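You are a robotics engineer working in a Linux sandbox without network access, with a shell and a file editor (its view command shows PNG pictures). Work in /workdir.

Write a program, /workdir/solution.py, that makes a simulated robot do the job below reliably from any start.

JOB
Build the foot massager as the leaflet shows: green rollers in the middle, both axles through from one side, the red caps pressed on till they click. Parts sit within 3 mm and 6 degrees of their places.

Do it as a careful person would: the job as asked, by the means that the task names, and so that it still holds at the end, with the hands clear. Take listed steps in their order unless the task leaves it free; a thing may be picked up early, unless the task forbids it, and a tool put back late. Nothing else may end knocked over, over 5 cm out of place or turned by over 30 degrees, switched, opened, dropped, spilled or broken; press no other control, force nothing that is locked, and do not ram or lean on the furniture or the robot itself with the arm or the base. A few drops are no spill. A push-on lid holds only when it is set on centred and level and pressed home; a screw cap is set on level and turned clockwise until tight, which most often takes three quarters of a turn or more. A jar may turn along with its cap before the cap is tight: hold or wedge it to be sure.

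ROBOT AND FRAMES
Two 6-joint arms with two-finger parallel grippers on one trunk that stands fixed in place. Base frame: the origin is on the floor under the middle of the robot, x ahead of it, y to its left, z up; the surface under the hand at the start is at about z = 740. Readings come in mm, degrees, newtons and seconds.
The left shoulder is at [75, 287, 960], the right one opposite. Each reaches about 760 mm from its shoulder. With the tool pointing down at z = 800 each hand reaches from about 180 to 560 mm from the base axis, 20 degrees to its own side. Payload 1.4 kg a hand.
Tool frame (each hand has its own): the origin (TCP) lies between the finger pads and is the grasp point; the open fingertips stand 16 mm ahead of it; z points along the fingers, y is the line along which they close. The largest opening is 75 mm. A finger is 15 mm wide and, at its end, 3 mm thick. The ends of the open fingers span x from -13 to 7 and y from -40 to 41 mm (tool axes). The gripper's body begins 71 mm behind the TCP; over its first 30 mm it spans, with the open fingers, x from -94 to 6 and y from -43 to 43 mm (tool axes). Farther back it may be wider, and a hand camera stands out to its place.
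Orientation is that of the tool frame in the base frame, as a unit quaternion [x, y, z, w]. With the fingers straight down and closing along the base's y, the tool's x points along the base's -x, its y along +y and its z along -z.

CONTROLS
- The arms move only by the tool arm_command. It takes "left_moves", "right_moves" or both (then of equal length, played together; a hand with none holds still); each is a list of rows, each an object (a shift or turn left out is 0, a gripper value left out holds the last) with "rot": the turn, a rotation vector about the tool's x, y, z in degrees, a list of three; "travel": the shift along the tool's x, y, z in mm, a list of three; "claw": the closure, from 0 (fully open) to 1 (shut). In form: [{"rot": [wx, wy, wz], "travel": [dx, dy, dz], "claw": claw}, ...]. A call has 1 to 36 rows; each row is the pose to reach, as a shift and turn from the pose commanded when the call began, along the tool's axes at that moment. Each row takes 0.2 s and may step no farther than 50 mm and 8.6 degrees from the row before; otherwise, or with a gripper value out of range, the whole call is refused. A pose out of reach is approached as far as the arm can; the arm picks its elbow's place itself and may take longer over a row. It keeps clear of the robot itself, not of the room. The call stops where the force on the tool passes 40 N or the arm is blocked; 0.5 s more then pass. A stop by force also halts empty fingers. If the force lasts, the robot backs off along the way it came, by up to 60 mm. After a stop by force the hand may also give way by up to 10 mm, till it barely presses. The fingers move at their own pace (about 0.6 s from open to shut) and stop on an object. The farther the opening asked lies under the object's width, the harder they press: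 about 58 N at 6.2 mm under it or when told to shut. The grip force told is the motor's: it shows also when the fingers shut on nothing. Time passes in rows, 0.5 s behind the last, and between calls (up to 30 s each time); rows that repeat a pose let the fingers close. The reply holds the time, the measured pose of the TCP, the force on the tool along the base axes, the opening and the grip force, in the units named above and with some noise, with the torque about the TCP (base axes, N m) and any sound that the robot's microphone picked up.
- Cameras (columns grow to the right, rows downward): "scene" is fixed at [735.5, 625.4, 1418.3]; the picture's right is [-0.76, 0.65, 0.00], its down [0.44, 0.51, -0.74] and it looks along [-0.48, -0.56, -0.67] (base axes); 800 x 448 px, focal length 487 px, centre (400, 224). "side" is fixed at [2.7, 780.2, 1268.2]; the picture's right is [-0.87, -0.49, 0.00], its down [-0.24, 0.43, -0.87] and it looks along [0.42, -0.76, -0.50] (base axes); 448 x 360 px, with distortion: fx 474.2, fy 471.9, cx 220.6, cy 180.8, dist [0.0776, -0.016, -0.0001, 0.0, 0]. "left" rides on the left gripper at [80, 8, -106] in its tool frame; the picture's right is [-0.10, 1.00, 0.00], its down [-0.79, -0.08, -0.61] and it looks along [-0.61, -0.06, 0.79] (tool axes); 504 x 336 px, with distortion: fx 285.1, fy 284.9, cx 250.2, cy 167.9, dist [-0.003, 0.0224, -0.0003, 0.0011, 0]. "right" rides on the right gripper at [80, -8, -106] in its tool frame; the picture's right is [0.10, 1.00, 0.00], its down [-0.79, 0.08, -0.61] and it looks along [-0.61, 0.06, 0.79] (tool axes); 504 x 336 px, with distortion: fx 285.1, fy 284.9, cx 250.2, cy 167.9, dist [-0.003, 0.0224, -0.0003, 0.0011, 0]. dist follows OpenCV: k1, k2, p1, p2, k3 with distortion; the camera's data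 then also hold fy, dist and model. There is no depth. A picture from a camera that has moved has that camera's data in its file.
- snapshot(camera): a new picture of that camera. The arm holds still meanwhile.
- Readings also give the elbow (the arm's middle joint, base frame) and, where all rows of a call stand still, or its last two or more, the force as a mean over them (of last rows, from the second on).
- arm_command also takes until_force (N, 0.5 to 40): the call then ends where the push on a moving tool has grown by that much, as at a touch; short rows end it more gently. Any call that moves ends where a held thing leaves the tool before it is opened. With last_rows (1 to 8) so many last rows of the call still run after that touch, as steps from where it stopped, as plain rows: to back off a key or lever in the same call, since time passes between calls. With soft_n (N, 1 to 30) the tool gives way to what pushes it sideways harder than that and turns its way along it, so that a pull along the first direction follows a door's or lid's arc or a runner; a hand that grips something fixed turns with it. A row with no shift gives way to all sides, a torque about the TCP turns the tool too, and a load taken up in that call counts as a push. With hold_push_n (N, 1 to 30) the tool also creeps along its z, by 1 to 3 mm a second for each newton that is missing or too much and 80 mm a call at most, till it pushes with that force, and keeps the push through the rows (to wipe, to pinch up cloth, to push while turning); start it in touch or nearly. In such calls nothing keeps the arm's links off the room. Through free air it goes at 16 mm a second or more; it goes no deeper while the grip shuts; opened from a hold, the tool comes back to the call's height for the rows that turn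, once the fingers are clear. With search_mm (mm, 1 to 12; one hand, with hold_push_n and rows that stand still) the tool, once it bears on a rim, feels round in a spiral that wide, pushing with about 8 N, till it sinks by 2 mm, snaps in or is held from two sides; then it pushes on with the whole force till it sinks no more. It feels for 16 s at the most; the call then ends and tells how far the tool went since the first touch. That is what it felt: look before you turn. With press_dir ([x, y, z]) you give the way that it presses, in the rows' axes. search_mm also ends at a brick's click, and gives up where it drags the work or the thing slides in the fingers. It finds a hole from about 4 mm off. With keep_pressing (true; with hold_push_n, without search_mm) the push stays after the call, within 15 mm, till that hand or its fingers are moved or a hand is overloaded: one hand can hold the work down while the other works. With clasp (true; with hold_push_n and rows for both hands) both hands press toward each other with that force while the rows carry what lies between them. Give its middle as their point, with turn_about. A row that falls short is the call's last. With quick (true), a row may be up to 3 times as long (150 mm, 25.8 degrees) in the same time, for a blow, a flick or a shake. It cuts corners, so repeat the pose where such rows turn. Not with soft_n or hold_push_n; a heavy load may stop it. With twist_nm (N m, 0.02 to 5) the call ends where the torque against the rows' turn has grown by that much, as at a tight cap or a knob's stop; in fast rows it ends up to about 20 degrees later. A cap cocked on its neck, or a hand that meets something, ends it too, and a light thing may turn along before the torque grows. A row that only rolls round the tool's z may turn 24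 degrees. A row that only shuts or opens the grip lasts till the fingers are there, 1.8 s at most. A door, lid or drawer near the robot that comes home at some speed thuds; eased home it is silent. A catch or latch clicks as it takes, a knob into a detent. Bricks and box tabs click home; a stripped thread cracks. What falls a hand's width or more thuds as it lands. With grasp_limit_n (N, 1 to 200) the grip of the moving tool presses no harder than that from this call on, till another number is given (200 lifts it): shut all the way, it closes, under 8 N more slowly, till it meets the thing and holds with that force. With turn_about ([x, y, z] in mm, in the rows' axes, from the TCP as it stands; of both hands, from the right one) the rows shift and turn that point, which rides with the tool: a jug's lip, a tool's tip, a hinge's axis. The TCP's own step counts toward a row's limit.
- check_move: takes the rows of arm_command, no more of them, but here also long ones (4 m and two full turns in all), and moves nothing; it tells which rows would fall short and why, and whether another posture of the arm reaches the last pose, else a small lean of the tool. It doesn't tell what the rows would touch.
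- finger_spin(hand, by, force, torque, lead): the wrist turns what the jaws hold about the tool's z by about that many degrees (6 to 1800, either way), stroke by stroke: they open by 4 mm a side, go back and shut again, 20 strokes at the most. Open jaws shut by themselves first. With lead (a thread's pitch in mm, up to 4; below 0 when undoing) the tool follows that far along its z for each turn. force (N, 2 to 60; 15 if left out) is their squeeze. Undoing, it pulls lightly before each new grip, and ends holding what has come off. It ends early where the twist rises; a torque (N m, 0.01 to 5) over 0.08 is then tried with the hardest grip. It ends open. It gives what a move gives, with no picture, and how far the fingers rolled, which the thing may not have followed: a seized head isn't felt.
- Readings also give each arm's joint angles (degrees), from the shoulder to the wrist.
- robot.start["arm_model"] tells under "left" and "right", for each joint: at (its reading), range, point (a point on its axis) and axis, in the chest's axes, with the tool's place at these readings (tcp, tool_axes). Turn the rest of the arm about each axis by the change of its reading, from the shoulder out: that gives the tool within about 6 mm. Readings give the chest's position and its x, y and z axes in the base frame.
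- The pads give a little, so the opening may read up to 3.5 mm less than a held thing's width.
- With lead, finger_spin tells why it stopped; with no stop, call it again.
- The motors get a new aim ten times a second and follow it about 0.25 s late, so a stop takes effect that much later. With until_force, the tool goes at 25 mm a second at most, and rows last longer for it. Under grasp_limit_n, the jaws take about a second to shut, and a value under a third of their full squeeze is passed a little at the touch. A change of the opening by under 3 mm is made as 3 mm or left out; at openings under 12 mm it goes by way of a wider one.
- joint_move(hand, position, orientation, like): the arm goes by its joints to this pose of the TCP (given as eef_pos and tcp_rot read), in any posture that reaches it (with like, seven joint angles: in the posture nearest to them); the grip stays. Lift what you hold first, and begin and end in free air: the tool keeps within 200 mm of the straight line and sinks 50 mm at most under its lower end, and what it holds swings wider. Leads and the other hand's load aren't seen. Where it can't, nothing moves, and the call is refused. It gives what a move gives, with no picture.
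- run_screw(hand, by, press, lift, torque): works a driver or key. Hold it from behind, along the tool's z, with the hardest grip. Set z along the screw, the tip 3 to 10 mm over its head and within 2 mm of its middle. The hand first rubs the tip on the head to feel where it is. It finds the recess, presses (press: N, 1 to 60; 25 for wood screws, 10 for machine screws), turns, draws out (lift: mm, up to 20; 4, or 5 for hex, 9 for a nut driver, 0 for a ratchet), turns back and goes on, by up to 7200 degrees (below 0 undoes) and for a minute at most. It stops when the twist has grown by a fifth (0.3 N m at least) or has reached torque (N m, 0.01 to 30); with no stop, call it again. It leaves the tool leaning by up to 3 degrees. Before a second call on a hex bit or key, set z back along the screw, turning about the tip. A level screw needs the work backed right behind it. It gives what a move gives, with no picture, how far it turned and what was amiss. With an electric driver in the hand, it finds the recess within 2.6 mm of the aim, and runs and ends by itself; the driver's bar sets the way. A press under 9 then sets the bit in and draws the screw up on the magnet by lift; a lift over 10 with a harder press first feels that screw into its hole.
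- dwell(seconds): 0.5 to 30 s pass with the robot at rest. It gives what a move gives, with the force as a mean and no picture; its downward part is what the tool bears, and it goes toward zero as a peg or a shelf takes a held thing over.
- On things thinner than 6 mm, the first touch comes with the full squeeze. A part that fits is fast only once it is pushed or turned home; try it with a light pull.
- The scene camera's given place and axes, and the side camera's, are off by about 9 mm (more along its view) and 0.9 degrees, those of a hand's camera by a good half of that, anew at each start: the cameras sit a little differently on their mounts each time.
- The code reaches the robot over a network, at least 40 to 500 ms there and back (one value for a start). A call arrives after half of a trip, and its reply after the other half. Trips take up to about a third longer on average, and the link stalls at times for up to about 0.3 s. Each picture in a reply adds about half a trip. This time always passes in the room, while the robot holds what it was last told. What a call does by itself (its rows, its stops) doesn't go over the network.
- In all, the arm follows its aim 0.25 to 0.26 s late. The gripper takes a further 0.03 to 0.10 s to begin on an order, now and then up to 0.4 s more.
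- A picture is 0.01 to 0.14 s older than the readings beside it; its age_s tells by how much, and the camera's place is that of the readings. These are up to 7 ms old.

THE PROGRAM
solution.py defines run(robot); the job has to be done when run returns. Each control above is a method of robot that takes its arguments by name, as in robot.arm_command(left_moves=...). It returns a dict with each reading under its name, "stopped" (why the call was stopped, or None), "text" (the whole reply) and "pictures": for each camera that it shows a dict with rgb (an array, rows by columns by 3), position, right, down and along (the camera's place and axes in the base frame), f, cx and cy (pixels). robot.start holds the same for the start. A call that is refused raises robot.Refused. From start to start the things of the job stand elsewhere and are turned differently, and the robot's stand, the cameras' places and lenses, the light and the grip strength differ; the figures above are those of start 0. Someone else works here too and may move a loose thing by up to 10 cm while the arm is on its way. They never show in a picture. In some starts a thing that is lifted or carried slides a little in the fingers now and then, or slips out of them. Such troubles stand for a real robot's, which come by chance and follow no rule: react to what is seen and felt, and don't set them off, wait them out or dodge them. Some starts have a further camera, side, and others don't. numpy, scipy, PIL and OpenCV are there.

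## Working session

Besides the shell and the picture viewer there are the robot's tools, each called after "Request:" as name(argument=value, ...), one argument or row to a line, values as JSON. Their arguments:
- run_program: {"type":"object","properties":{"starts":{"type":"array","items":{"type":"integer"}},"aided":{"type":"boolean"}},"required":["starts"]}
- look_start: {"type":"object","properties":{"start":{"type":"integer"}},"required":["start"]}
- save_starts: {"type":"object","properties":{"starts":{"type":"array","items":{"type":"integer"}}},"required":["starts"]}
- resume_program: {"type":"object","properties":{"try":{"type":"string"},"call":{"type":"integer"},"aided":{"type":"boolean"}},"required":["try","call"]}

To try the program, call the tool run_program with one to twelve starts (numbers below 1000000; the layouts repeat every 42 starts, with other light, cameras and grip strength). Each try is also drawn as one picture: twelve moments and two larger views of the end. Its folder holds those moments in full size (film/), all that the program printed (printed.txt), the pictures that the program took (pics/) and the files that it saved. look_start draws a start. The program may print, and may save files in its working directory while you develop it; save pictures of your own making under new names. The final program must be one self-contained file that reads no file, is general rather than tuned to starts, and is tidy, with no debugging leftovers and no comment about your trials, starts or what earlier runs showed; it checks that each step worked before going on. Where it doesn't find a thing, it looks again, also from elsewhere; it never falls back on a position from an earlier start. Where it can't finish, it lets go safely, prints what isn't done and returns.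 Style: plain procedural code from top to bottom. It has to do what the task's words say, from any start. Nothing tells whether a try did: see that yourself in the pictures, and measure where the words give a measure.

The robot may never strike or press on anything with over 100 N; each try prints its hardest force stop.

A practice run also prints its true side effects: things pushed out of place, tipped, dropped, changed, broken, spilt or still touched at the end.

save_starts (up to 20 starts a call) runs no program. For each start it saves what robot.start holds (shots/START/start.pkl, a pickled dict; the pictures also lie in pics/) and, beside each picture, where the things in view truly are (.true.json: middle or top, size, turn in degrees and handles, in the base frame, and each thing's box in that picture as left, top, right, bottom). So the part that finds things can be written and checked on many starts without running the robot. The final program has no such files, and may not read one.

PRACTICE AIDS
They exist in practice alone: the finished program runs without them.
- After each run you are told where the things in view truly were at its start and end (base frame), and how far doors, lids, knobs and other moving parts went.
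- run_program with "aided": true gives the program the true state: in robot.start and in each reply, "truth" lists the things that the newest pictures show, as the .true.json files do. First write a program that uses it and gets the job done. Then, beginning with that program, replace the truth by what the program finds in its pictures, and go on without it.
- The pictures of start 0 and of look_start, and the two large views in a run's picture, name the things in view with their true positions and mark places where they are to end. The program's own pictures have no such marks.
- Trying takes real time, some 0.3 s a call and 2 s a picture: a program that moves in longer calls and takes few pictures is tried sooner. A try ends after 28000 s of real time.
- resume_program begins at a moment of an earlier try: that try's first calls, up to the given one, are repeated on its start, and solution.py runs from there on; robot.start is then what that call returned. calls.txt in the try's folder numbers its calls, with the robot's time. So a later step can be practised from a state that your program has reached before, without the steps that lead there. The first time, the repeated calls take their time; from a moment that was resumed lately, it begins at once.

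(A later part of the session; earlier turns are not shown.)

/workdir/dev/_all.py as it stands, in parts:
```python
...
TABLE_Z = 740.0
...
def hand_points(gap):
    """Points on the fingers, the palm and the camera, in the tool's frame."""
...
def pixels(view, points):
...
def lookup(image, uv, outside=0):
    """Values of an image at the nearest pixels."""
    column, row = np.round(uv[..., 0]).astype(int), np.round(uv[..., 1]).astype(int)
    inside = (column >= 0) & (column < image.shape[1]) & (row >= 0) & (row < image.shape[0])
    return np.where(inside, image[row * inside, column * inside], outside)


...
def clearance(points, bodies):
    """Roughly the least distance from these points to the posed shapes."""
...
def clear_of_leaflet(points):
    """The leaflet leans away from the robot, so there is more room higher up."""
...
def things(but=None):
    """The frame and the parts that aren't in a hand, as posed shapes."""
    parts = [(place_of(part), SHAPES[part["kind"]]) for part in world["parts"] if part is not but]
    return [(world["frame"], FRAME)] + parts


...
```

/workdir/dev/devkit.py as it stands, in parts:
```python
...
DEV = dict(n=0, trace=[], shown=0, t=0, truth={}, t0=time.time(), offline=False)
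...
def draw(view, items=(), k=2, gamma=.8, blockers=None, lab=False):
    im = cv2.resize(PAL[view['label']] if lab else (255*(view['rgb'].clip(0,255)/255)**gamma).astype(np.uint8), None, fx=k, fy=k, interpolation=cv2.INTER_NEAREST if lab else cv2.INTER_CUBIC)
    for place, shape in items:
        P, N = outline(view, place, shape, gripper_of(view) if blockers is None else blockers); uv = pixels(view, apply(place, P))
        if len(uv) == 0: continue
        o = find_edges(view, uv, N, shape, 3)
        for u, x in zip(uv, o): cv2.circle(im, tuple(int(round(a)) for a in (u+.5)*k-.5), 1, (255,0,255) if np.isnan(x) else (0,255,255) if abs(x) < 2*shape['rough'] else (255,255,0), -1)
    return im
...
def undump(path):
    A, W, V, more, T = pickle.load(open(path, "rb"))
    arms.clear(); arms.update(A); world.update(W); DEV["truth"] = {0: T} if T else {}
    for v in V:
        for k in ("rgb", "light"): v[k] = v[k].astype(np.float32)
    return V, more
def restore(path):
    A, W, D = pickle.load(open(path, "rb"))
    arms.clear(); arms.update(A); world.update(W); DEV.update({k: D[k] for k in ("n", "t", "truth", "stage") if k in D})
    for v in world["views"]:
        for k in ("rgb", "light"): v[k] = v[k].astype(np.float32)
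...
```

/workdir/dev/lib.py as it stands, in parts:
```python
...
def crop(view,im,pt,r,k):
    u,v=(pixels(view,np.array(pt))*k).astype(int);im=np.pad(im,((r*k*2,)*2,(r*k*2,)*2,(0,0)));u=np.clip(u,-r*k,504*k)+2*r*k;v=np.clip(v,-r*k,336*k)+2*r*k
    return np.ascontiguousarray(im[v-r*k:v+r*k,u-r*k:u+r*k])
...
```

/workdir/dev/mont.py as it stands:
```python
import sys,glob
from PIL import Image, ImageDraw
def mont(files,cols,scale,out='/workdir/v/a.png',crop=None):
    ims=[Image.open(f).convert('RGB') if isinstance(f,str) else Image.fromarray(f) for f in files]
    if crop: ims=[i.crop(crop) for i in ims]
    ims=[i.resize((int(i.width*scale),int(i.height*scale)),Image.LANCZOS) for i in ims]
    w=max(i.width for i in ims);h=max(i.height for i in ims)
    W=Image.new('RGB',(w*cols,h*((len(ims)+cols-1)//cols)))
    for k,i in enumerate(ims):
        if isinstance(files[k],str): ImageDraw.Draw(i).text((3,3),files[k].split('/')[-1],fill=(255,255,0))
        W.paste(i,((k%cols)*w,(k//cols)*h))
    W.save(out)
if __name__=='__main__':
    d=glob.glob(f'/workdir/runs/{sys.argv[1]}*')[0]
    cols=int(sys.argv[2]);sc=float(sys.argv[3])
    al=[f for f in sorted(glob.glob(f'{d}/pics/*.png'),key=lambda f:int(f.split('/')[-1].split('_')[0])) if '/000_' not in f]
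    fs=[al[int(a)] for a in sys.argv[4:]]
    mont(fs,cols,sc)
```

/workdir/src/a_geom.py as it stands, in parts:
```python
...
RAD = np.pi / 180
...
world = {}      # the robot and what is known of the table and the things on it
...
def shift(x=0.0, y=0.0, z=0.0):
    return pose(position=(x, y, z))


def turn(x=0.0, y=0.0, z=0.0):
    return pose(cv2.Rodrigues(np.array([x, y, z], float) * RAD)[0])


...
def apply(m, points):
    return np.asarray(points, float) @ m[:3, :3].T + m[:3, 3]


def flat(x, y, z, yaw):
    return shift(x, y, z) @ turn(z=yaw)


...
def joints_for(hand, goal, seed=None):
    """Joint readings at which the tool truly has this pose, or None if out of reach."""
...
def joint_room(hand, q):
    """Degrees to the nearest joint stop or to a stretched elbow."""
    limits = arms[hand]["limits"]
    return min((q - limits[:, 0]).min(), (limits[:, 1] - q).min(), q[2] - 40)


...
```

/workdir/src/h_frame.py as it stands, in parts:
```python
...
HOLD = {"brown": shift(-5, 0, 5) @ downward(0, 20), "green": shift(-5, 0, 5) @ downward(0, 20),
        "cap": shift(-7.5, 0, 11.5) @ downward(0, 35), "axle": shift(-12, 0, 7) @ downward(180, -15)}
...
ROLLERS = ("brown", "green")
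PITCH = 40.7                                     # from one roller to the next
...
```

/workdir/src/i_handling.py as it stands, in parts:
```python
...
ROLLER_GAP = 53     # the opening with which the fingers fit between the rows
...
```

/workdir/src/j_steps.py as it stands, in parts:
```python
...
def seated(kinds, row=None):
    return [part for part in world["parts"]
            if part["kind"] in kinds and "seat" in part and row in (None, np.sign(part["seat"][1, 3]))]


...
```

```bash
cd /workdir; ./lg 027_start7 | sed -n '/^\[20[0-9] /,/^\[279 /p' | cut -c1-260; ./lg 027_start2/ 2>/dev/null | head -0; grep -v -e 'settle' -e identify runs/027_start2/log.txt | sed -n '1,60p' | cut -c1-200
```

```text
[201 322s]    settle right [6.3 0.8]
[201 322s] laid 0 0 [ 0.7 33.3 35. ]
[203 325s] TRUTH frame [428.0, 41.0, 767.0] -105.0 ribb[-41.1  33.5  34. ] ribb[42.9 33.2 33. ] stud[ 1.4 33.5 33. ]
[203 325s]    look right 0 12 0 1
[205 330s] frame seen right 164 0.99 [ 0.2  0.6  0.2 -0.  -0.2 -0.1]
[205 330s]    seated brown [-39.8  33. ] 32 0.80 [ 0.8  0.9 -0.1  0.   0.   1.3] 
[205 330s]    seated brown [42.2 33. ] 26 0.76 [-3.2 -0.1 -0.  -0.   0.   0.9] 
[205 330s]    seated green [ 1.4 33. ] 54 1.00 [-1.4  2.3 -0.1 -0.   0.   0.2] 
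[207 336s]    look left 0 0 0 1
[211 344s] close look axle 313 0.98 2 [ 0.7 -3.1  5.5 -0.   1.7  0.8]
[215 349s]    settle left [1.5 2.2 3.  1.5]
[219 354s] shut left 20.70
[219 354s] grasped [-0.2  0.4  0.1  0.1 -0.1 -0.1]
[222 360s]    look right 0 12 0 1
[224 364s] frame seen right 128 0.94 [-1.4 -1.  -0.5  0.4  0.2 -0. ]
[224 364s] held seen 0 1 41 0.79 1 [-0.3  0.  -0.5 -0.  -1.1  0.1]
[231 373s]    settle left [4.  6.9 3.  3.1 3.3 2.  0.3]
[231 373s]    look right 0 12 0 1
[233 375s]    look right -20 24 15 1
[235 378s] frame seen right 132 0.84 [ 0.  -0.3 -0.6  0.7  0.  -0. ]
[235 378s] frame seen right 152 0.97 [-0.4 -1.2  0.3 -0.3  0.1  0.2]
[235 378s] held seen 0 2 109 0.97 2 [ 0.1 -0.   0.5 -0.   0.4 -0.5]
[235 378s]    look right 0 12 0 1
[241 385s]    settle left [1.3 7.5 2.9 1.2 0.8]
[245 388s] axle in -157 True 153 1.00 [ 1.3  0.3  0.   0.1 -0.  -0.5] [-1.3  0.3  0.4  0.1  0.2  0.1]
[249 392s] axle in -140 True 152 1.00 [ 1.2  0.2 -0.   0.1 -0.  -0.5] [ 0.3 -0.5 -0.2 -0.2  0.  -0.3]
[255 397s] axle in -100 True 150 0.99 [ 1.3  0.2  0.1  0.   0.  -0.5] [-3.8 -0.3 -0.8  0.2  0.1  0.1]
[264 406s]    settle left [2.1 2.1 2.2 2.2]
[265 406s] axle in -58 False 150 0.99 [ 1.3  0.1  0.   0.1  0.  -0.5] [-7.2  0.   0.4 -0.1  0.6  0.2]
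[265 406s] TRUTH frame [428.0, 39.0, 767.0] -106.0 ribb[-36.6  33.2  35. ]89 ribb[42.3 34.  33. ] stud[ 2.7 34.1 36. ]89 stee[-69.8  33.   36. ]89
[265 406s] MISHAP the axle has caught on its way 
 ['  File "solution.py", line 1657, in push_axle', '    raise Mishap("the axle has caught on its way")'] frame [428.0, 39.0, 767.0] -106.0 ribb[-36.6  33.2  35. ]89 ribb[42.3 34.  33. ] stud
[277 420s] MISHAP there is no free way for the left hand 
 ['  File "solution.py", line 808, in travel', '    raise Mishap("there is no free way for the " + hand + " hand")'] frame [428.0, 39.0, 767.0] -106.0 ribb[-42.9  33.5  33. ] ribb[42.3 34.  
[279 423s] MISHAP there is no free way for the left hand 
[1 2s]    look left 0 0 0 1
[3 6s]    look left 0 0 0 1
[5 10s]    look left 0 0 0 1
[7 12s]    look left 0 0 0 1
[9 15s]    look left 0 0 0 1
[11 17s]    look left 0 0 0 1
[14 22s]    look right 0 0 0 1
[16 24s]    look right 0 0 0 1
[18 27s]    look right 0 0 0 1
[20 30s]    look right 0 0 0 1
[22 33s]    look right 0 0 0 1
[24 35s]    look right 0 0 0 1
[26 38s] spotted 136.20 [283.3 -33.4 741.1]
[26 38s]    look right 0 0 0 1
[28 43s] frame seen right 189 1.00 [0.1 2.5 0.1 0.6 0.8 1.9]
[28 43s]    look right 0 -12 0 1
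[30 47s] frame seen right 142 0.93 [ 3.  -0.9  0.5 -0.3 -0.2  0. ]
[30 47s]    look right 0 0 0 1
[32 50s] frame seen right 180 1.00 [-2.   0.3 -0.4  0.2  0.3  0. ]
[32 50s]    look right 0 0 0 1
[34 54s] frame seen right 183 0.99 [ 3.5  3.6 -0.4  0.5 -0.7 -0.2]
[34 54s]    look right 0 0 0 1
[36 57s] frame seen right 188 1.00 [ 0.9  0.4  0.7 -0.3  0.1  0. ]
[38 64s]    look left 0 0 0 1
[41 72s] frame seen left 188 1.00 [-0.3 -1.8  1.9 -0.4  0.2  0.1]
[41 72s]    look left 0 0 0 1
[43 75s] frame seen left 178 0.96 [-0.7 -1.7  0.8 -0.1  0.  -0.1]
[43 75s]    look left 0 12 0 1
[45 79s] frame seen left 173 0.96 [-0.7 -1.5 -0.4 -0.   0.1  0. ]
[45 79s]    look left 0 -12 0 1
[47 82s] frame seen left 141 0.92 [ 0.2 -2.  -0.5 -0.6 -0.2  0.1]
[47 82s]    look left 0 0 0 1
[49 85s] frame seen left 195 0.99 [-0.  -0.3 -0.5 -0.6 -0.1 -0. ]
[49 85s] parts [('brown', array([ 429.5, -173.1,  769.3]), 90), ('brown', array([ 355.1, -314.9,  767.4]), 89), ('brown', array([ 429.2, -243. ,  770.1]), 90), ('brown', array([ 353.8, -243.8,  771.7]
[49 85s] TRUTH frame [285.0, -29.0, 767.0] 215.0 
[49 85s] CHECKPOINT studied
[49 85s] work place [280. -10.] -120.00 5.67 5.67
[49 85s] frame at [ 286.   -29.9 -145.4] cost inf 5.67
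[49 85s] carry 1 1 25.37 1 14.00 (np.float64(40.0), 'left') [ 0.  0. -1.]
[49 85s]    look left 0 0 0 1
[51 94s] frame seen left 186 0.96 [ 0.3  0.1 -0.3 -0.1 -0.  -0. ]
[60 105s] shut left 13.80
[62 111s] carried 13.80 [-2.2 -2.6 -0.4  0.5 -0.3 -0.1]
[65 116s]    look left 0 0 0 1
[67 118s] frame seen left 166 0.90 [-0.4  0.4  0.  -0.1 -0.2 -0.2]
[67 118s] frame at [ 281.1  -13.5 -120.1] cost 6.94 5.67
[67 118s]    look left 0 0 0 1
[69 124s] frame seen left 171 0.99 [-0.2  0.6  0.9  0.5 -0.1  0.1]
[69 124s]    look left 0 0 0 1
[71 128s] frame seen left 185 0.93 [ 0.9  0.4  0.8  0.2 -0.1  0.1]
[71 128s]    look left 0 12 0 1
[73 131s] frame seen left 167 0.92 [ 0.3  0.6 -0.1 -0.2 -0.2 -0. ]
[73 131s]    look left 0 -12 0 1
[75 135s] frame seen left 187 1.00 [ 0.3  0.7 -0.2  0.1 -0.   0.1]
[75 135s]    look left 0 0 0 1
[77 138s] frame seen left 176 1.00 [ 0.2  0.  -0.3  0.2 -0.   0. ]
[78 143s]    look right 0 0 0 1
[80 148s] frame seen right 167 0.99 [ 1.2 -0.8 -0.7 -0.2 -0.1 -0.1]
[80 148s]    look right 0 -12 0 1
[82 151s] frame seen right 197 1.00 [-1.1  1.1  0.2 -0.2  0.5  0.1]
```

```bash
cd /workdir; cat dev/lib.py | head -30; cat > /tmp/t1.py <<'EOF'
import sys; sys.path.insert(0,'/workdir/dev')
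from lib import *
import glob
ims=[]
for f in sorted(glob.glob('/workdir/runs/02[3457]_start[02]/d*_held.pkl')):
    V,more=undump(f)
    for v in V:
        P=np.array([(150,y,860) for y in range(-440,441,20)]); uv=pixels(v,P); d=apply(v['eye'],P)[:,2]
        ok=(lookup(v['light'],uv)>0)&(d>30)
        if ok.sum()>=6 and len(ims)<6:
            im=draw(v,[],k=1.5 and 2,gamma=.55)
            for (x,z),c in (((150,860),(255,0,0)),((150,810),(0,255,0)),((175,900),(255,255,0))):
                P=np.array([(x,y,z) for y in range(-440,441,10)])
                for u,dd in zip(pixels(v,P),apply(v['eye'],P)[:,2]):
                    if dd>30: cv2.circle(im,tuple(int(a) for a in u*2),2,c,-1)
            ims.append(im); print(f,v['camera'][:3,3])
while len(ims)%2: ims.append(ims[0]*0)
Image.fromarray(np.vstack([np.hstack(ims[i:i+2]) for i in range(0,len(ims),2)])).resize((1500,250*len(ims))).save('/workdir/v/a.png')
EOF
python3 /tmp/t1.py
```

```text
"""offline access to the solution's pieces"""
import glob,pickle,os,json,time
_src=''.join(open(f).read() for f in sorted(glob.glob('/workdir/src/*.py')))+open('/workdir/dev/devkit.py').read()
open('/workdir/dev/_all.py','w').write(_src)
exec(compile(_src,'/workdir/dev/_all.py','exec'))
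DEV['offline']=True
np.set_printoptions(precision=2,suppress=True,linewidth=200)
from mont import mont
def begin_offline(st):
    arms.clear();world.clear();world.update(sightings=[],stands=[],views=[])
    for h in HANDS: set_up_arm(h,st)
    note(st)
    return {h:sight_fingers(prepare(h,st['pictures'][h])) for h in HANDS}
def crop(view,im,pt,r,k):
    u,v=(pixels(view,np.array(pt))*k).astype(int);im=np.pad(im,((r*k*2,)*2,(r*k*2,)*2,(0,0)));u=np.clip(u,-r*k,504*k)+2*r*k;v=np.clip(v,-r*k,336*k)+2*r*k
    return np.ascontiguousarray(im[v-r*k:v+r*k,u-r*k:u+r*k])
def load_pic(f,gap=75):
    p=json.load(open(f[:-4]+'.json'));p['rgb']=np.array(Image.open(f).convert('RGB'));h='left' if 'left' in f.split('/')[-1] else 'right'
    arms[h]['gap']=gap;C=given_camera(p)@inv(arms[h]['mount']);arms[h]['q']=joints_for(h,arms[h]['base']@C)+arms[h]['zero']
    return mask_gripper(prepare(h,p))
/workdir/runs/023_start0/d473_held.pkl [204.52  93.01 944.16]
/workdir/runs/023_start0/d473_held.pkl [408.77  70.   985.58]
/workdir/runs/024_start0/d527_held.pkl [ 34.17  20.36 965.91]
/workdir/runs/025_start0/d529_held.pkl [239.31  99.89 977.75]
/workdir/runs/025_start0/d529_held.pkl [397.37 109.8  943.75]
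/workdir/runs/027_start2/d147_held.pkl [ 233.55 -174.08  910.1 ]
```

View /workdir/v/a.png

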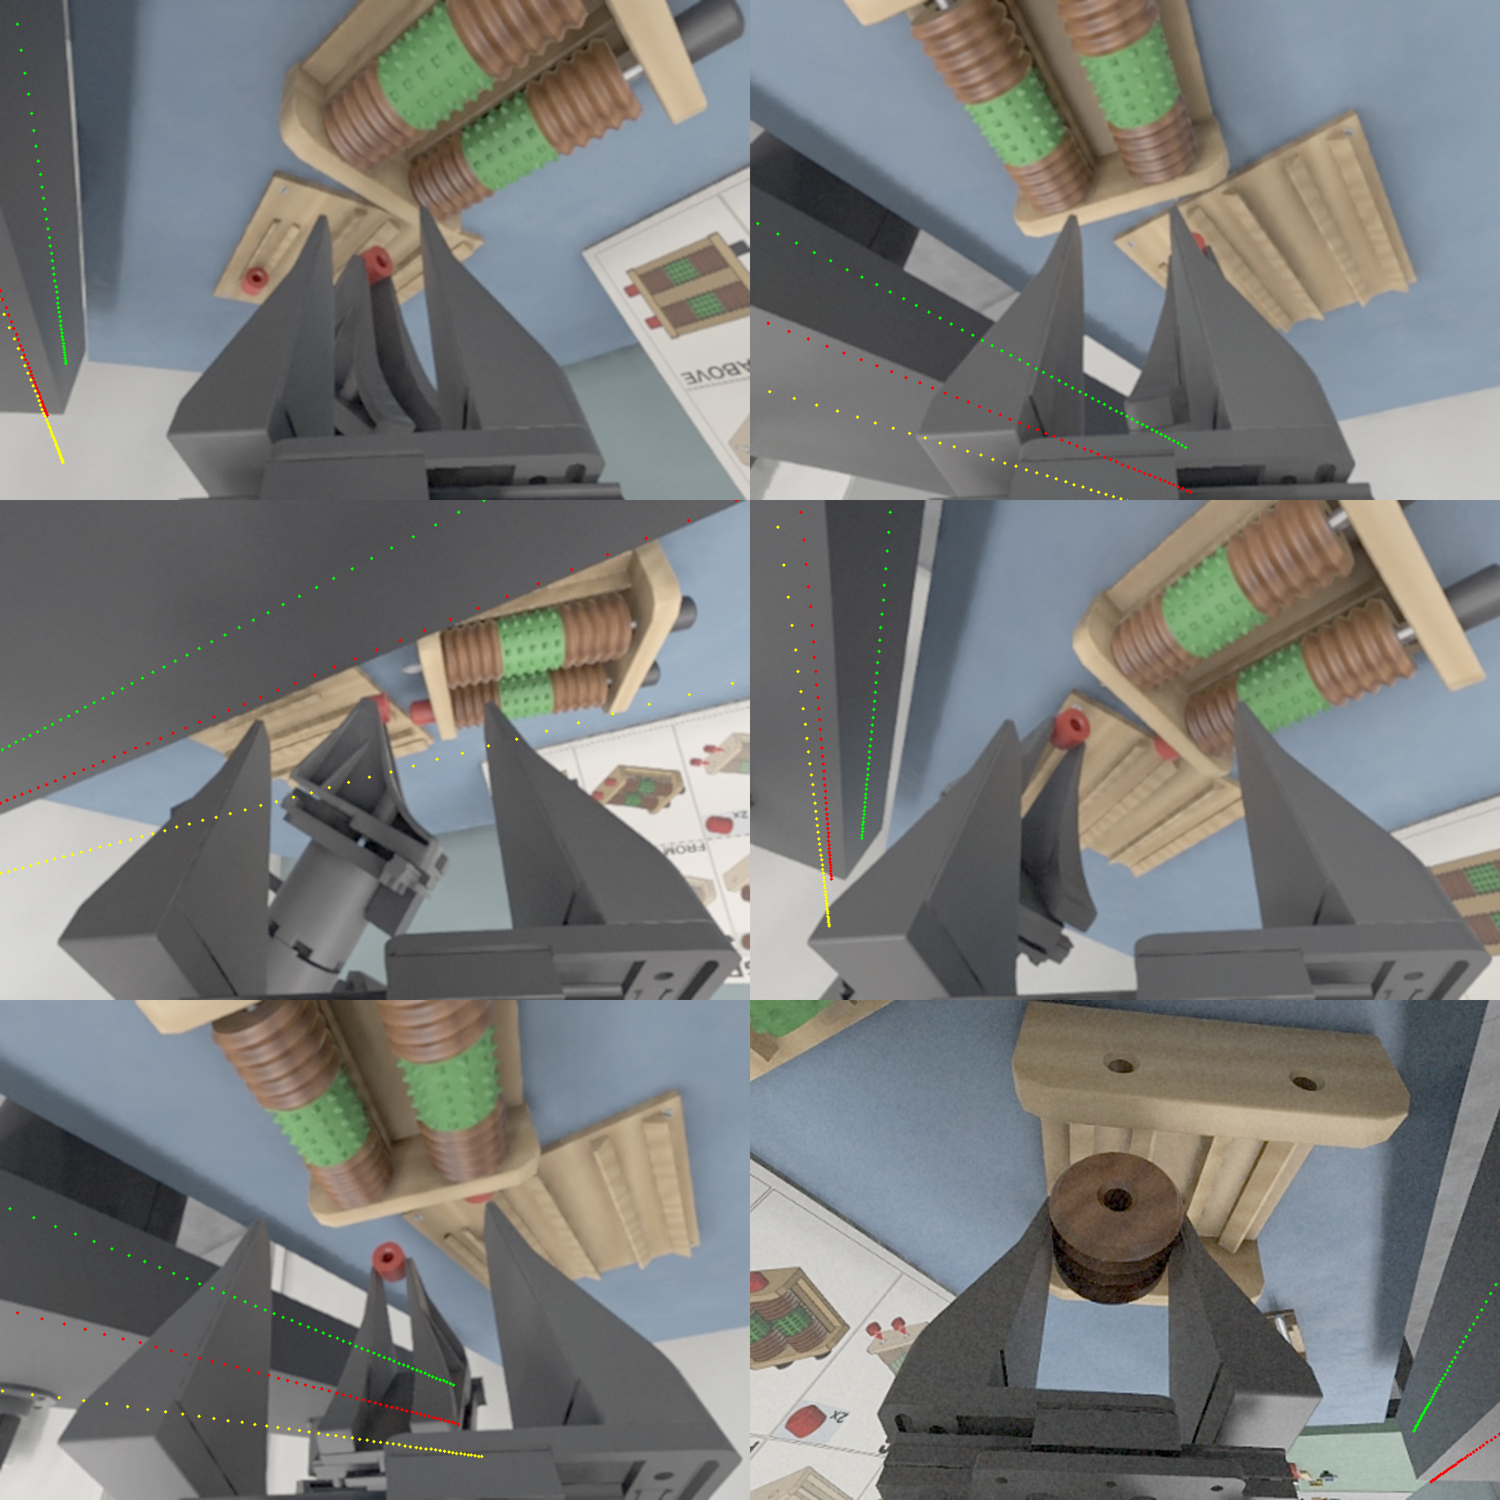

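```bash
cd /workdir; cat > /tmp/t2.py <<'EOF'
import sys; sys.path.insert(0,'/workdir/dev')
from lib import *
restore('/workdir/runs/027_start20/state_mishap534.pkl')
print(world['stands'][-1])
for part in seated(ROLLERS):
    hold=HOLD[part['kind']]
    d=part['side']*PITCH-np.clip(part['seat'][0,3],-42.5,42.5)
    out=[]
    for lean in (0,8,-8,16,-16,24,-24):
        tools=[world['frame']@shift(x,0,z)@part['seat']@turn(x=lean)@hold for x,z in ((0,45),(0,2),(d/2,2))]
        J=[joints_for('right',t) for t in tools]
        pts=np.vstack([apply(t,hand_points(ROLLER_GAP)) for t in tools])
        out.append((lean,None if any(q is None for q in J) else round(min(joint_room('right',q) for q in J)),clear_of_leaflet(pts),round(clearance(pts,things(part)[:1]),1),round(clearance(pts,things(part)[1:]),1)))
    print(part['kind'],part['seat'][:2,3],round(d,1),[tuple(map(lambda a:a if a is None else float(a),o)) for o in out])
EOF
python3 /tmp/t2.py; grep -e seated -e ' laid' runs/027_start20/log.txt | cut -c1-150 | tail -32 | head -24
```

```text
[418.17  44.99 -79.37]
brown [-36.42  33.  ] -4.3 [(0.0, None, 1.0, 3.7, 9.5), (8.0, None, 1.0, 4.7, 9.5), (-8.0, 19.0, 1.0, 0.0, 9.5), (16.0, None, 1.0, 0.9, 9.5), (-16.0, 34.0, 1.0, 0.0, 6.3), (24.0, None, 1.0, 0.0, 9.3), (-24.0, 45.0, 1.0, 0.0, 0.5)]
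brown [39. 33.] 1.7 [(0.0, 22.0, 1.0, 3.7, 8.4), (8.0, None, 1.0, 4.7, 8.2), (-8.0, 37.0, 1.0, 0.0, 8.2), (16.0, None, 1.0, 0.9, 7.9), (-16.0, 49.0, 1.0, 0.0, 6.3), (24.0, None, 1.0, 0.0, 7.6), (-24.0, 58.0, 1.0, 0.0, 0.7)]
green [ 2.62 33.  ] -2.6 [(0.0, 13.0, 1.0, 3.7, 10.2), (8.0, None, 1.0, 4.7, 9.9), (-8.0, 30.0, 1.0, 0.0, 9.9), (16.0, None, 1.0, 0.9, 9.7), (-16.0, 43.0, 1.0, 0.0, 6.5), (24.0, None, 1.0, 0.0, 9.4), (-24.0, 53.0, 1.0, 0.0, 0.8)]
brown [-36.79 -33.  ] -3.9 [(0.0, 32.0, 1.0, 3.7, 9.7), (8.0, 18.0, 1.0, 0.0, 9.7), (-8.0, 43.0, 1.0, 4.7, 9.7), (16.0, None, 1.0, 0.0, 6.3), (-16.0, 53.0, 1.0, 0.9, 9.7), (24.0, None, 1.0, 0.0, 0.6), (-24.0, 62.0, 1.0, 0.0, 9.3)]
brown [ 42.38 -33.  ] -1.7 [(0.0, 48.0, 1.0, 3.7, 9.1), (8.0, 36.0, 1.0, 0.0, 9.1), (-8.0, 59.0, 1.0, 4.7, 9.1), (16.0, 22.0, 1.0, 0.0, 7.5), (-16.0, 62.0, 1.0, 0.9, 9.1), (24.0, 3.0, 1.0, 0.0, 2.2), (-24.0, 56.0, 1.0, 0.0, 9.1)]
green [  2.48 -33.  ] -2.5 [(0.0, 41.0, 1.0, 3.7, 10.9), (8.0, 28.0, 1.0, 0.0, 10.7), (-8.0, 52.0, 1.0, 4.7, 10.7), (16.0, 12.0, 1.0, 0.0, 6.5), (-16.0, 61.0, 1.0, 0.9, 10.4), (24.0, None, 1.0, 0.0, 0.0), (-24.0, 63.0, 1.0, 0.0, 10.2)]
[546 900s]    seated brown [ 41.2 -33. ] 45 0.92 [-2.2 -0.3  0.  -0.  -0.   0.1] 
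[546 900s]    seated green [  2.4 -33. ] 31 1.00 [ 0.   0.1 -0.   0.   0.   0.4] 
[550 905s]    seated brown [-36.5  33. ] 32 0.82 [ 0.  -0.  -0.1  0.   0.  -0.1] 
[550 905s]    seated brown [40.2 33. ] 17 0.71 [-1.2  0.7 -0.1 -0.   0.   0.6] 
[550 905s]    seated green [ 2.6 33. ] 36 0.97 [ 0.   0.9 -0.1 -0.  -0.  -0.4] 
[550 905s]    seated brown [-36.8 -33. ] 43 0.90 [-0.  -1.  -0.  -0.  -0.  -0.9] 
[550 905s]    seated brown [ 41.9 -33. ] 48 0.94 [-2.9 -0.3 -0.  -0.  -0.  -0.8] 
[550 905s]    seated green [  2.4 -33. ] 31 1.00 [ 0.   0.1 -0.   0.  -0.   0. ] 
[554 910s]    seated brown [-36.5  33. ] 27 0.69 [-0.   0.5 -0.1 -0.  -0.  -0.1] 
[554 910s]    seated brown [39.8 33. ] 18 0.75 [-0.8  0.5 -0.1  0.   0.   0.4] 
[554 910s]    seated green [ 2.6 33. ] 33 0.97 [ 0.   0.8 -0.1  0.   0.  -0.1] 
[554 910s]    seated brown [-36.8 -33. ] 45 0.92 [-0.  -0.5 -0.  -0.  -0.  -0.5] 
[554 910s]    seated brown [ 39.2 -33. ] 45 0.98 [-0.2 -0.2 -0.   0.   0.  -0.7] 
[554 910s]    seated green [  2.6 -33. ] 30 1.00 [-0.1  0.2 -0.   0.  -0.  -0.5] 
[558 915s]    seated brown [-36.6  33. ] 28 0.72 [ 0.1  0.3 -0.1 -0.   0.  -0.3] 
[558 915s]    seated brown [37.4 33. ] 16 0.70 [ 1.6 -0.3 -0.   0.   0.   0.6] 
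[558 915s]    seated green [ 2.6 33. ] 31 1.00 [-0.1  0.7 -0.1  0.  -0.  -0.5] 
[558 915s]    seated brown [-36.8 -33. ] 47 0.98 [-0.  -0.6 -0.  -0.  -0.  -0.3] 
[558 915s]    seated brown [ 42.3 -33. ] 42 0.86 [-3.3 -0.5  0.   0.  -0.   0.6] 
[558 915s]    seated green [  2.4 -33. ] 49 1.00 [ 0.2  0.  -0.   0.  -0.   0. ] 
[562 919s]    seated brown [-36.6  33. ] 26 0.67 [-0.   0.7 -0.1 -0.  -0.   0.1] 
[562 919s]    seated brown [38.1 33. ] 13 0.57 [-0.7  0.4 -0.1 -0.   0.   0.6] 
[562 919s]    seated green [ 2.7 33. ] 31 0.97 [-0.1  0.9 -0.1  0.  -0.  -0.5] 
[562 919s]    seated brown [-36.9 -33. ] 46 0.96 [ 0.1 -0.5 -0.  -0.  -0.  -0. ] 
```

```bash
cd /workdir; cat > /tmp/t3.py <<'EOF'
import sys; sys.path.insert(0,'/workdir/dev')
from lib import *
ims=[]
for f in ['027_start20/d558_seated.pkl','027_start2/'+sorted(os.listdir('/workdir/runs/027_start2'))[0]]+[g[14:] for g in sorted(glob.glob('/workdir/runs/027_start[27]/d*_seated.pkl'))[::-5]]+['025_start0/d633_seated.pkl']:
    if 'seated' not in f: continue
    V,more=undump('/workdir/runs/'+f); v=V[0]
    c=apply(world['frame'],(0,0,35))
    ims.append(np.hstack([crop(v,draw(v,[],k=4,gamma=.7),c,100,4)[100:700],crop(v,draw(v,[],k=4,lab=True),c,100,4)[100:700]]));print(f)
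Image.fromarray(np.vstack(ims[:2]+ims[-1:])).save('/workdir/v/a.png')
EOF
python3 /tmp/t3.py
```

```text
027_start20/d558_seated.pkl
027_start7/d205_seated.pkl
027_start2/d199_seated.pkl
025_start0/d633_seated.pkl
```

View /workdir/v/a.png

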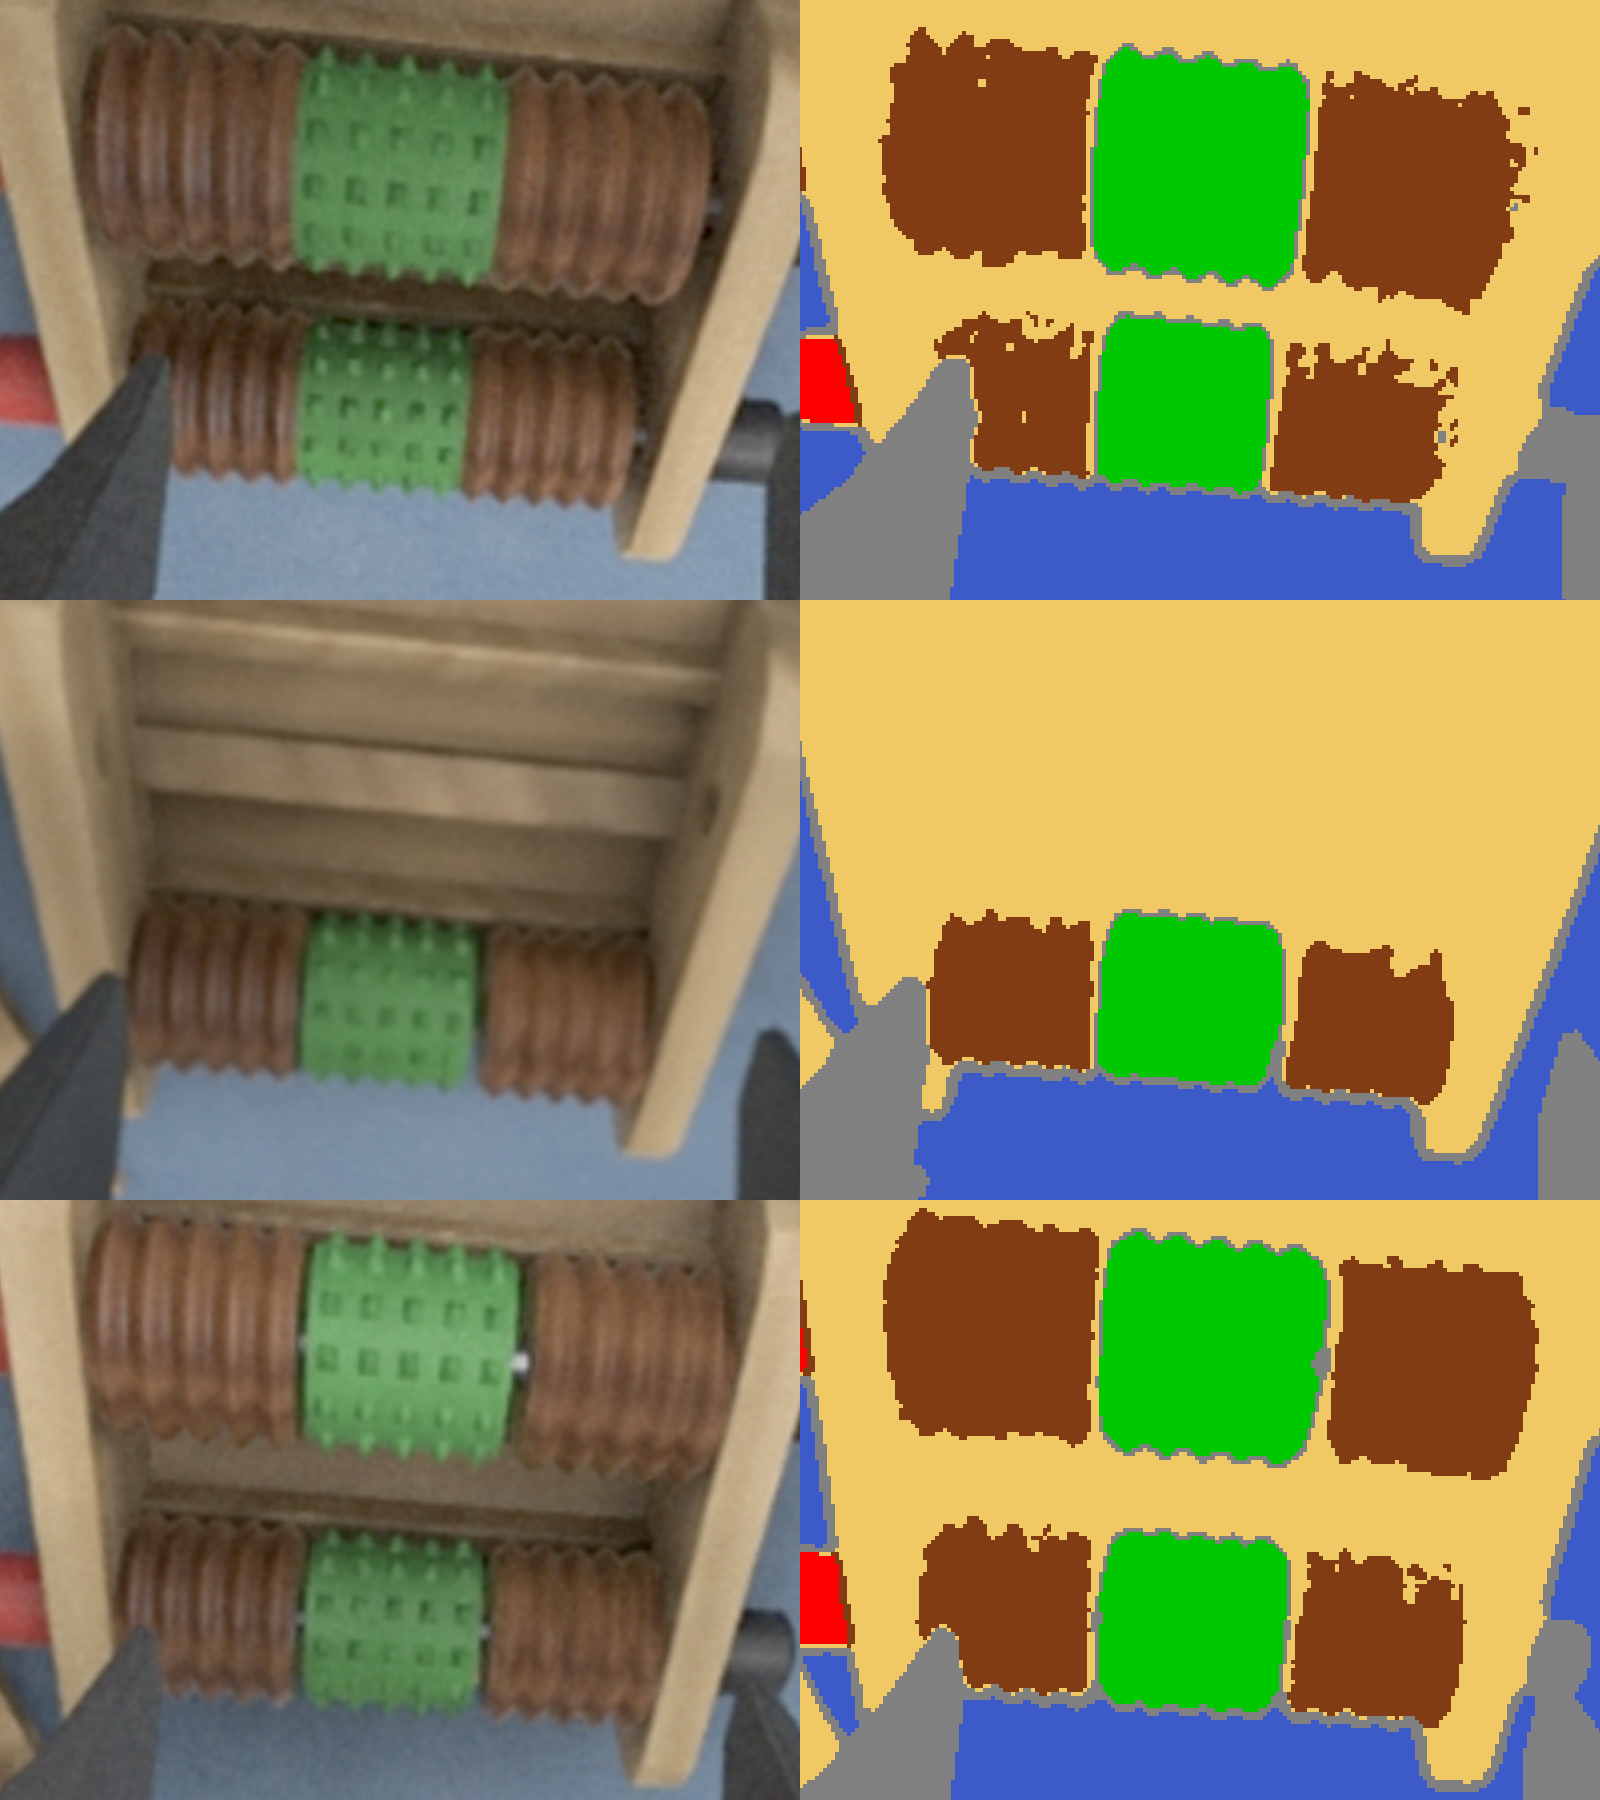

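```bash
cd /workdir; cat > /tmp/t4.py <<'EOF'
import sys; sys.path.insert(0,'/workdir/dev')
from lib import *
RIB=7.8
def rib(view, place, kind, radii=(19.5,20.5,21.5,22.5)):
    _, y, z = apply(inv(place), view["camera"][:3, 3])
    xs = np.arange(-19.5, 19.5, 0.65)
    out=[]
    for side in (1,-1):
        angle = np.arctan2(z, y) + side * np.arccos(20.5 / np.hypot(y, z))
        uv = pixels(view, apply(place, [[(x, r*np.cos(angle), r*np.sin(angle)) for x in xs] for r in radii])).astype(np.float32)
        colour = cv2.remap(view["rgb"], uv[...,0], uv[...,1], cv2.INTER_LINEAR).mean(0) + 2
        hue = np.log(colour[:,0]/colour[:,1]) * (1 if kind=="brown" else -1)
        free = lookup(~view["gripper"], uv, False).all(0)
        w = free*np.minimum(1,(19.6-abs(xs))/6)
        if w.sum()<5: out.append(0); continue
        A=np.c_[np.cos(2*np.pi*xs/RIB),np.sin(2*np.pi*xs/RIB),xs*0+1,xs,xs**2]
        c=np.linalg.lstsq(A*w[:,None],hue*w,rcond=None)[0]
        out.append((c[0]+1j*c[1])*w.mean())
    return out
def true_parts():
    T=DEV['truth'][0]; F=[t for t in T if 'frame' in t['name']][0]
    yaw=F['yaw']+(0 if np.sin(F['yaw']*RAD)<0 else 180); f=flat(*F['centre'][:2],TABLE_Z,yaw)
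    return np.array([apply(inv(f),t['centre']) for t in T if 'roller' in t['name']])
E=[]
for f in sorted(glob.glob('/workdir/runs/*/d*_seated.pkl')):
    V,more=undump(f); v=V[0]
    if not DEV['truth']: continue
    TP=true_parts(); line_=[]
    for part in seated(ROLLERS):
        s=part['seat']; t=TP[norm(TP[:,:2]-s[:2,3],axis=1).argmin()]
        place=world['frame']@shift(t[0],s[1,3],33.6)
        a=rib(v,place,part['kind']); e=np.angle(sum(a))/2/np.pi*RIB
        E.append((part['kind']=='brown',np.sign(s[1,3]),np.sign(round(t[0]/30)),e,abs(sum(a)),*(np.angle(a)/2/np.pi*RIB),*np.abs(a)))
        line_.append(f"{t[0]:.1f}:{e:+.1f}({abs(sum(a))*100:.0f})")
    print(f[14:40],*line_)
E=np.array(E)
for r in (1,-1):
    for s in (-1,0,1):
        m=(E[:,1]==r)&(E[:,2]==s); print(r,s,m.sum(),E[m,3].mean().round(2),E[m,3].std().round(2),E[m,5:].mean(0),E[m,5:7].std(0))
EOF
python3 /tmp/t4.py
```

```text
021_start0/d310_seated.pkl -35.3:-1.1(7) 42.6:+2.0(1) 3.3:+0.3(15) -42.6:-0.3(6)
021_start0/d343_seated.pkl -35.3:-0.9(6) 42.6:+0.9(1) 3.3:+0.3(15) -42.6:+0.1(5) 38.8:+0.7(6)
021_start0/d378_seated.pkl -35.3:-0.4(5) 42.6:+1.9(1) 3.3:+0.3(15) -42.6:-0.2(4) 39.7:+0.5(6) -2.0:-0.2(22)
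022_start0/d533_seated.pkl -36.6:-0.9(5) 41.3:+1.1(3) 3.0:-0.6(16) -35.5:-0.8(6) 42.6:+0.3(7) 3.1:+0.2(24)
025_start0/d561_seated.pkl -35.6:-1.0(7) 41.6:+1.4(4) 3.0:+0.2(16) -36.5:-0.6(5) 41.9:+0.8(6) 2.1:+0.8(23)
025_start0/d633_seated.pkl -42.9:+0.2(7) 41.6:+1.1(4) -0.2:+0.4(15) -42.6:-0.5(5) 41.9:+0.6(6) 0.2:+0.4(25)
027_start2/d128_seated.pkl -41.8:-0.4(8)
027_start2/d167_seated.pkl -41.8:+0.1(9) 41.9:+1.0(5)
027_start2/d199_seated.pkl -41.8:-0.1(6) 41.9:+1.5(5) -0.6:+0.2(19)
027_start2/d267_seated.pkl -36.0:-0.0(6) 42.4:+0.9(3) 3.0:+0.6(19)
027_start2/d303_seated.pkl -36.0:-0.1(7) 42.4:+0.8(6) 3.0:+0.6(18) -41.9:-0.5(5)
027_start20/d125_seated.pk -41.0:-1.3(6)
027_start20/d157_seated.pk -41.0:-1.4(7) 42.8:-0.1(5)
027_start20/d190_seated.pk -41.0:-1.4(6) 42.8:-0.1(5) 1.0:-0.2(14)
027_start20/d254_seated.pk -34.9:-1.2(7) 42.8:+0.2(4) 3.9:-0.3(13)
027_start20/d291_seated.pk -34.9:-1.5(5) 42.6:+0.3(4) 3.9:-0.3(13) -40.8:-2.2(4)
027_start20/d324_seated.pk -34.9:-1.3(3) 42.6:+0.3(5) 3.9:-0.4(13) -40.8:-1.8(3) 42.0:+0.8(4)
027_start20/d354_seated.pk -34.9:-1.1(6) 42.6:+0.3(5) 3.9:-0.3(15) -40.8:-1.7(3) 42.0:+1.3(3) 0.2:-0.2(30)
027_start20/d534_seated.pk -36.9:-0.8(4) 41.8:-0.1(4) 2.9:-0.6(13) -36.7:-2.3(5) 41.0:+2.0(3) 2.2:+0.3(27)
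027_start20/d538_seated.pk -36.9:-0.2(4) 41.8:-0.1(6) 2.9:-0.5(13) -36.7:-1.8(4) 41.0:+1.9(3) 2.2:+0.3(26)
027_start20/d542_seated.pk -36.9:-0.7(6) 41.8:+0.3(5) 2.9:-0.7(14) -36.7:-1.3(3) 41.0:+1.9(4) 2.2:+0.3(27)
027_start20/d546_seated.pk -36.9:-1.1(6) 41.8:+0.2(5) 2.9:-0.5(13) -36.7:-1.6(3) 41.0:+2.0(3) 2.2:+0.3(25)
027_start20/d550_seated.pk -36.9:-0.4(6) 41.8:+0.0(4) 2.9:-0.6(14) -36.7:-2.2(3) 41.0:+2.5(4) 2.2:+0.2(26)
027_start20/d554_seated.pk -36.9:-0.6(6) 41.8:-0.1(4) 2.9:-0.5(14) -36.7:-1.7(5) 41.0:+1.8(4) 2.2:+0.4(27)
027_start20/d558_seated.pk -36.9:-0.5(6) 41.8:-0.3(4) 2.9:-0.6(14) -36.7:-2.1(3) 41.0:+2.2(4) 2.2:+0.3(25)
027_start20/d562_seated.pk -36.9:-0.1(6) 41.8:-0.3(4) 2.9:-0.6(15) -36.7:-2.0(4) 41.0:+1.7(3) 2.2:+0.4(26)
027_start20/d566_seated.pk -36.9:-0.7(6) 41.8:-0.2(3) 2.9:-0.4(15) -36.7:-1.7(5) 41.0:+2.2(4) 2.2:+0.4(24)
027_start7/d130_seated.pkl -42.0:-0.6(5)
027_start7/d169_seated.pkl -41.1:-1.7(5) 42.9:-0.3(5)
027_start7/d205_seated.pkl -41.1:-1.5(4) 42.9:-0.5(4) 1.4:-0.2(11)
1 -1 30 -0.77 0.52 [-1.82 -0.43  0.02  0.06] [1.83 0.51]
1 0 24 -0.18 0.42 [-0.22 -0.11  0.1   0.05] [0.43 0.42]
1 1 27 0.44 0.69 [2.65 0.09 0.02 0.05] [1.42 0.42]
-1 -1 19 -1.32 0.76 [-1.59 -1.16  0.02  0.03] [0.94 0.78]
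-1 0 14 0.28 0.24 [0.22 0.33 0.13 0.13] [0.26 0.24]
-1 1 16 1.46 0.7 [1.37 1.56 0.02 0.03] [0.9  0.82]
```

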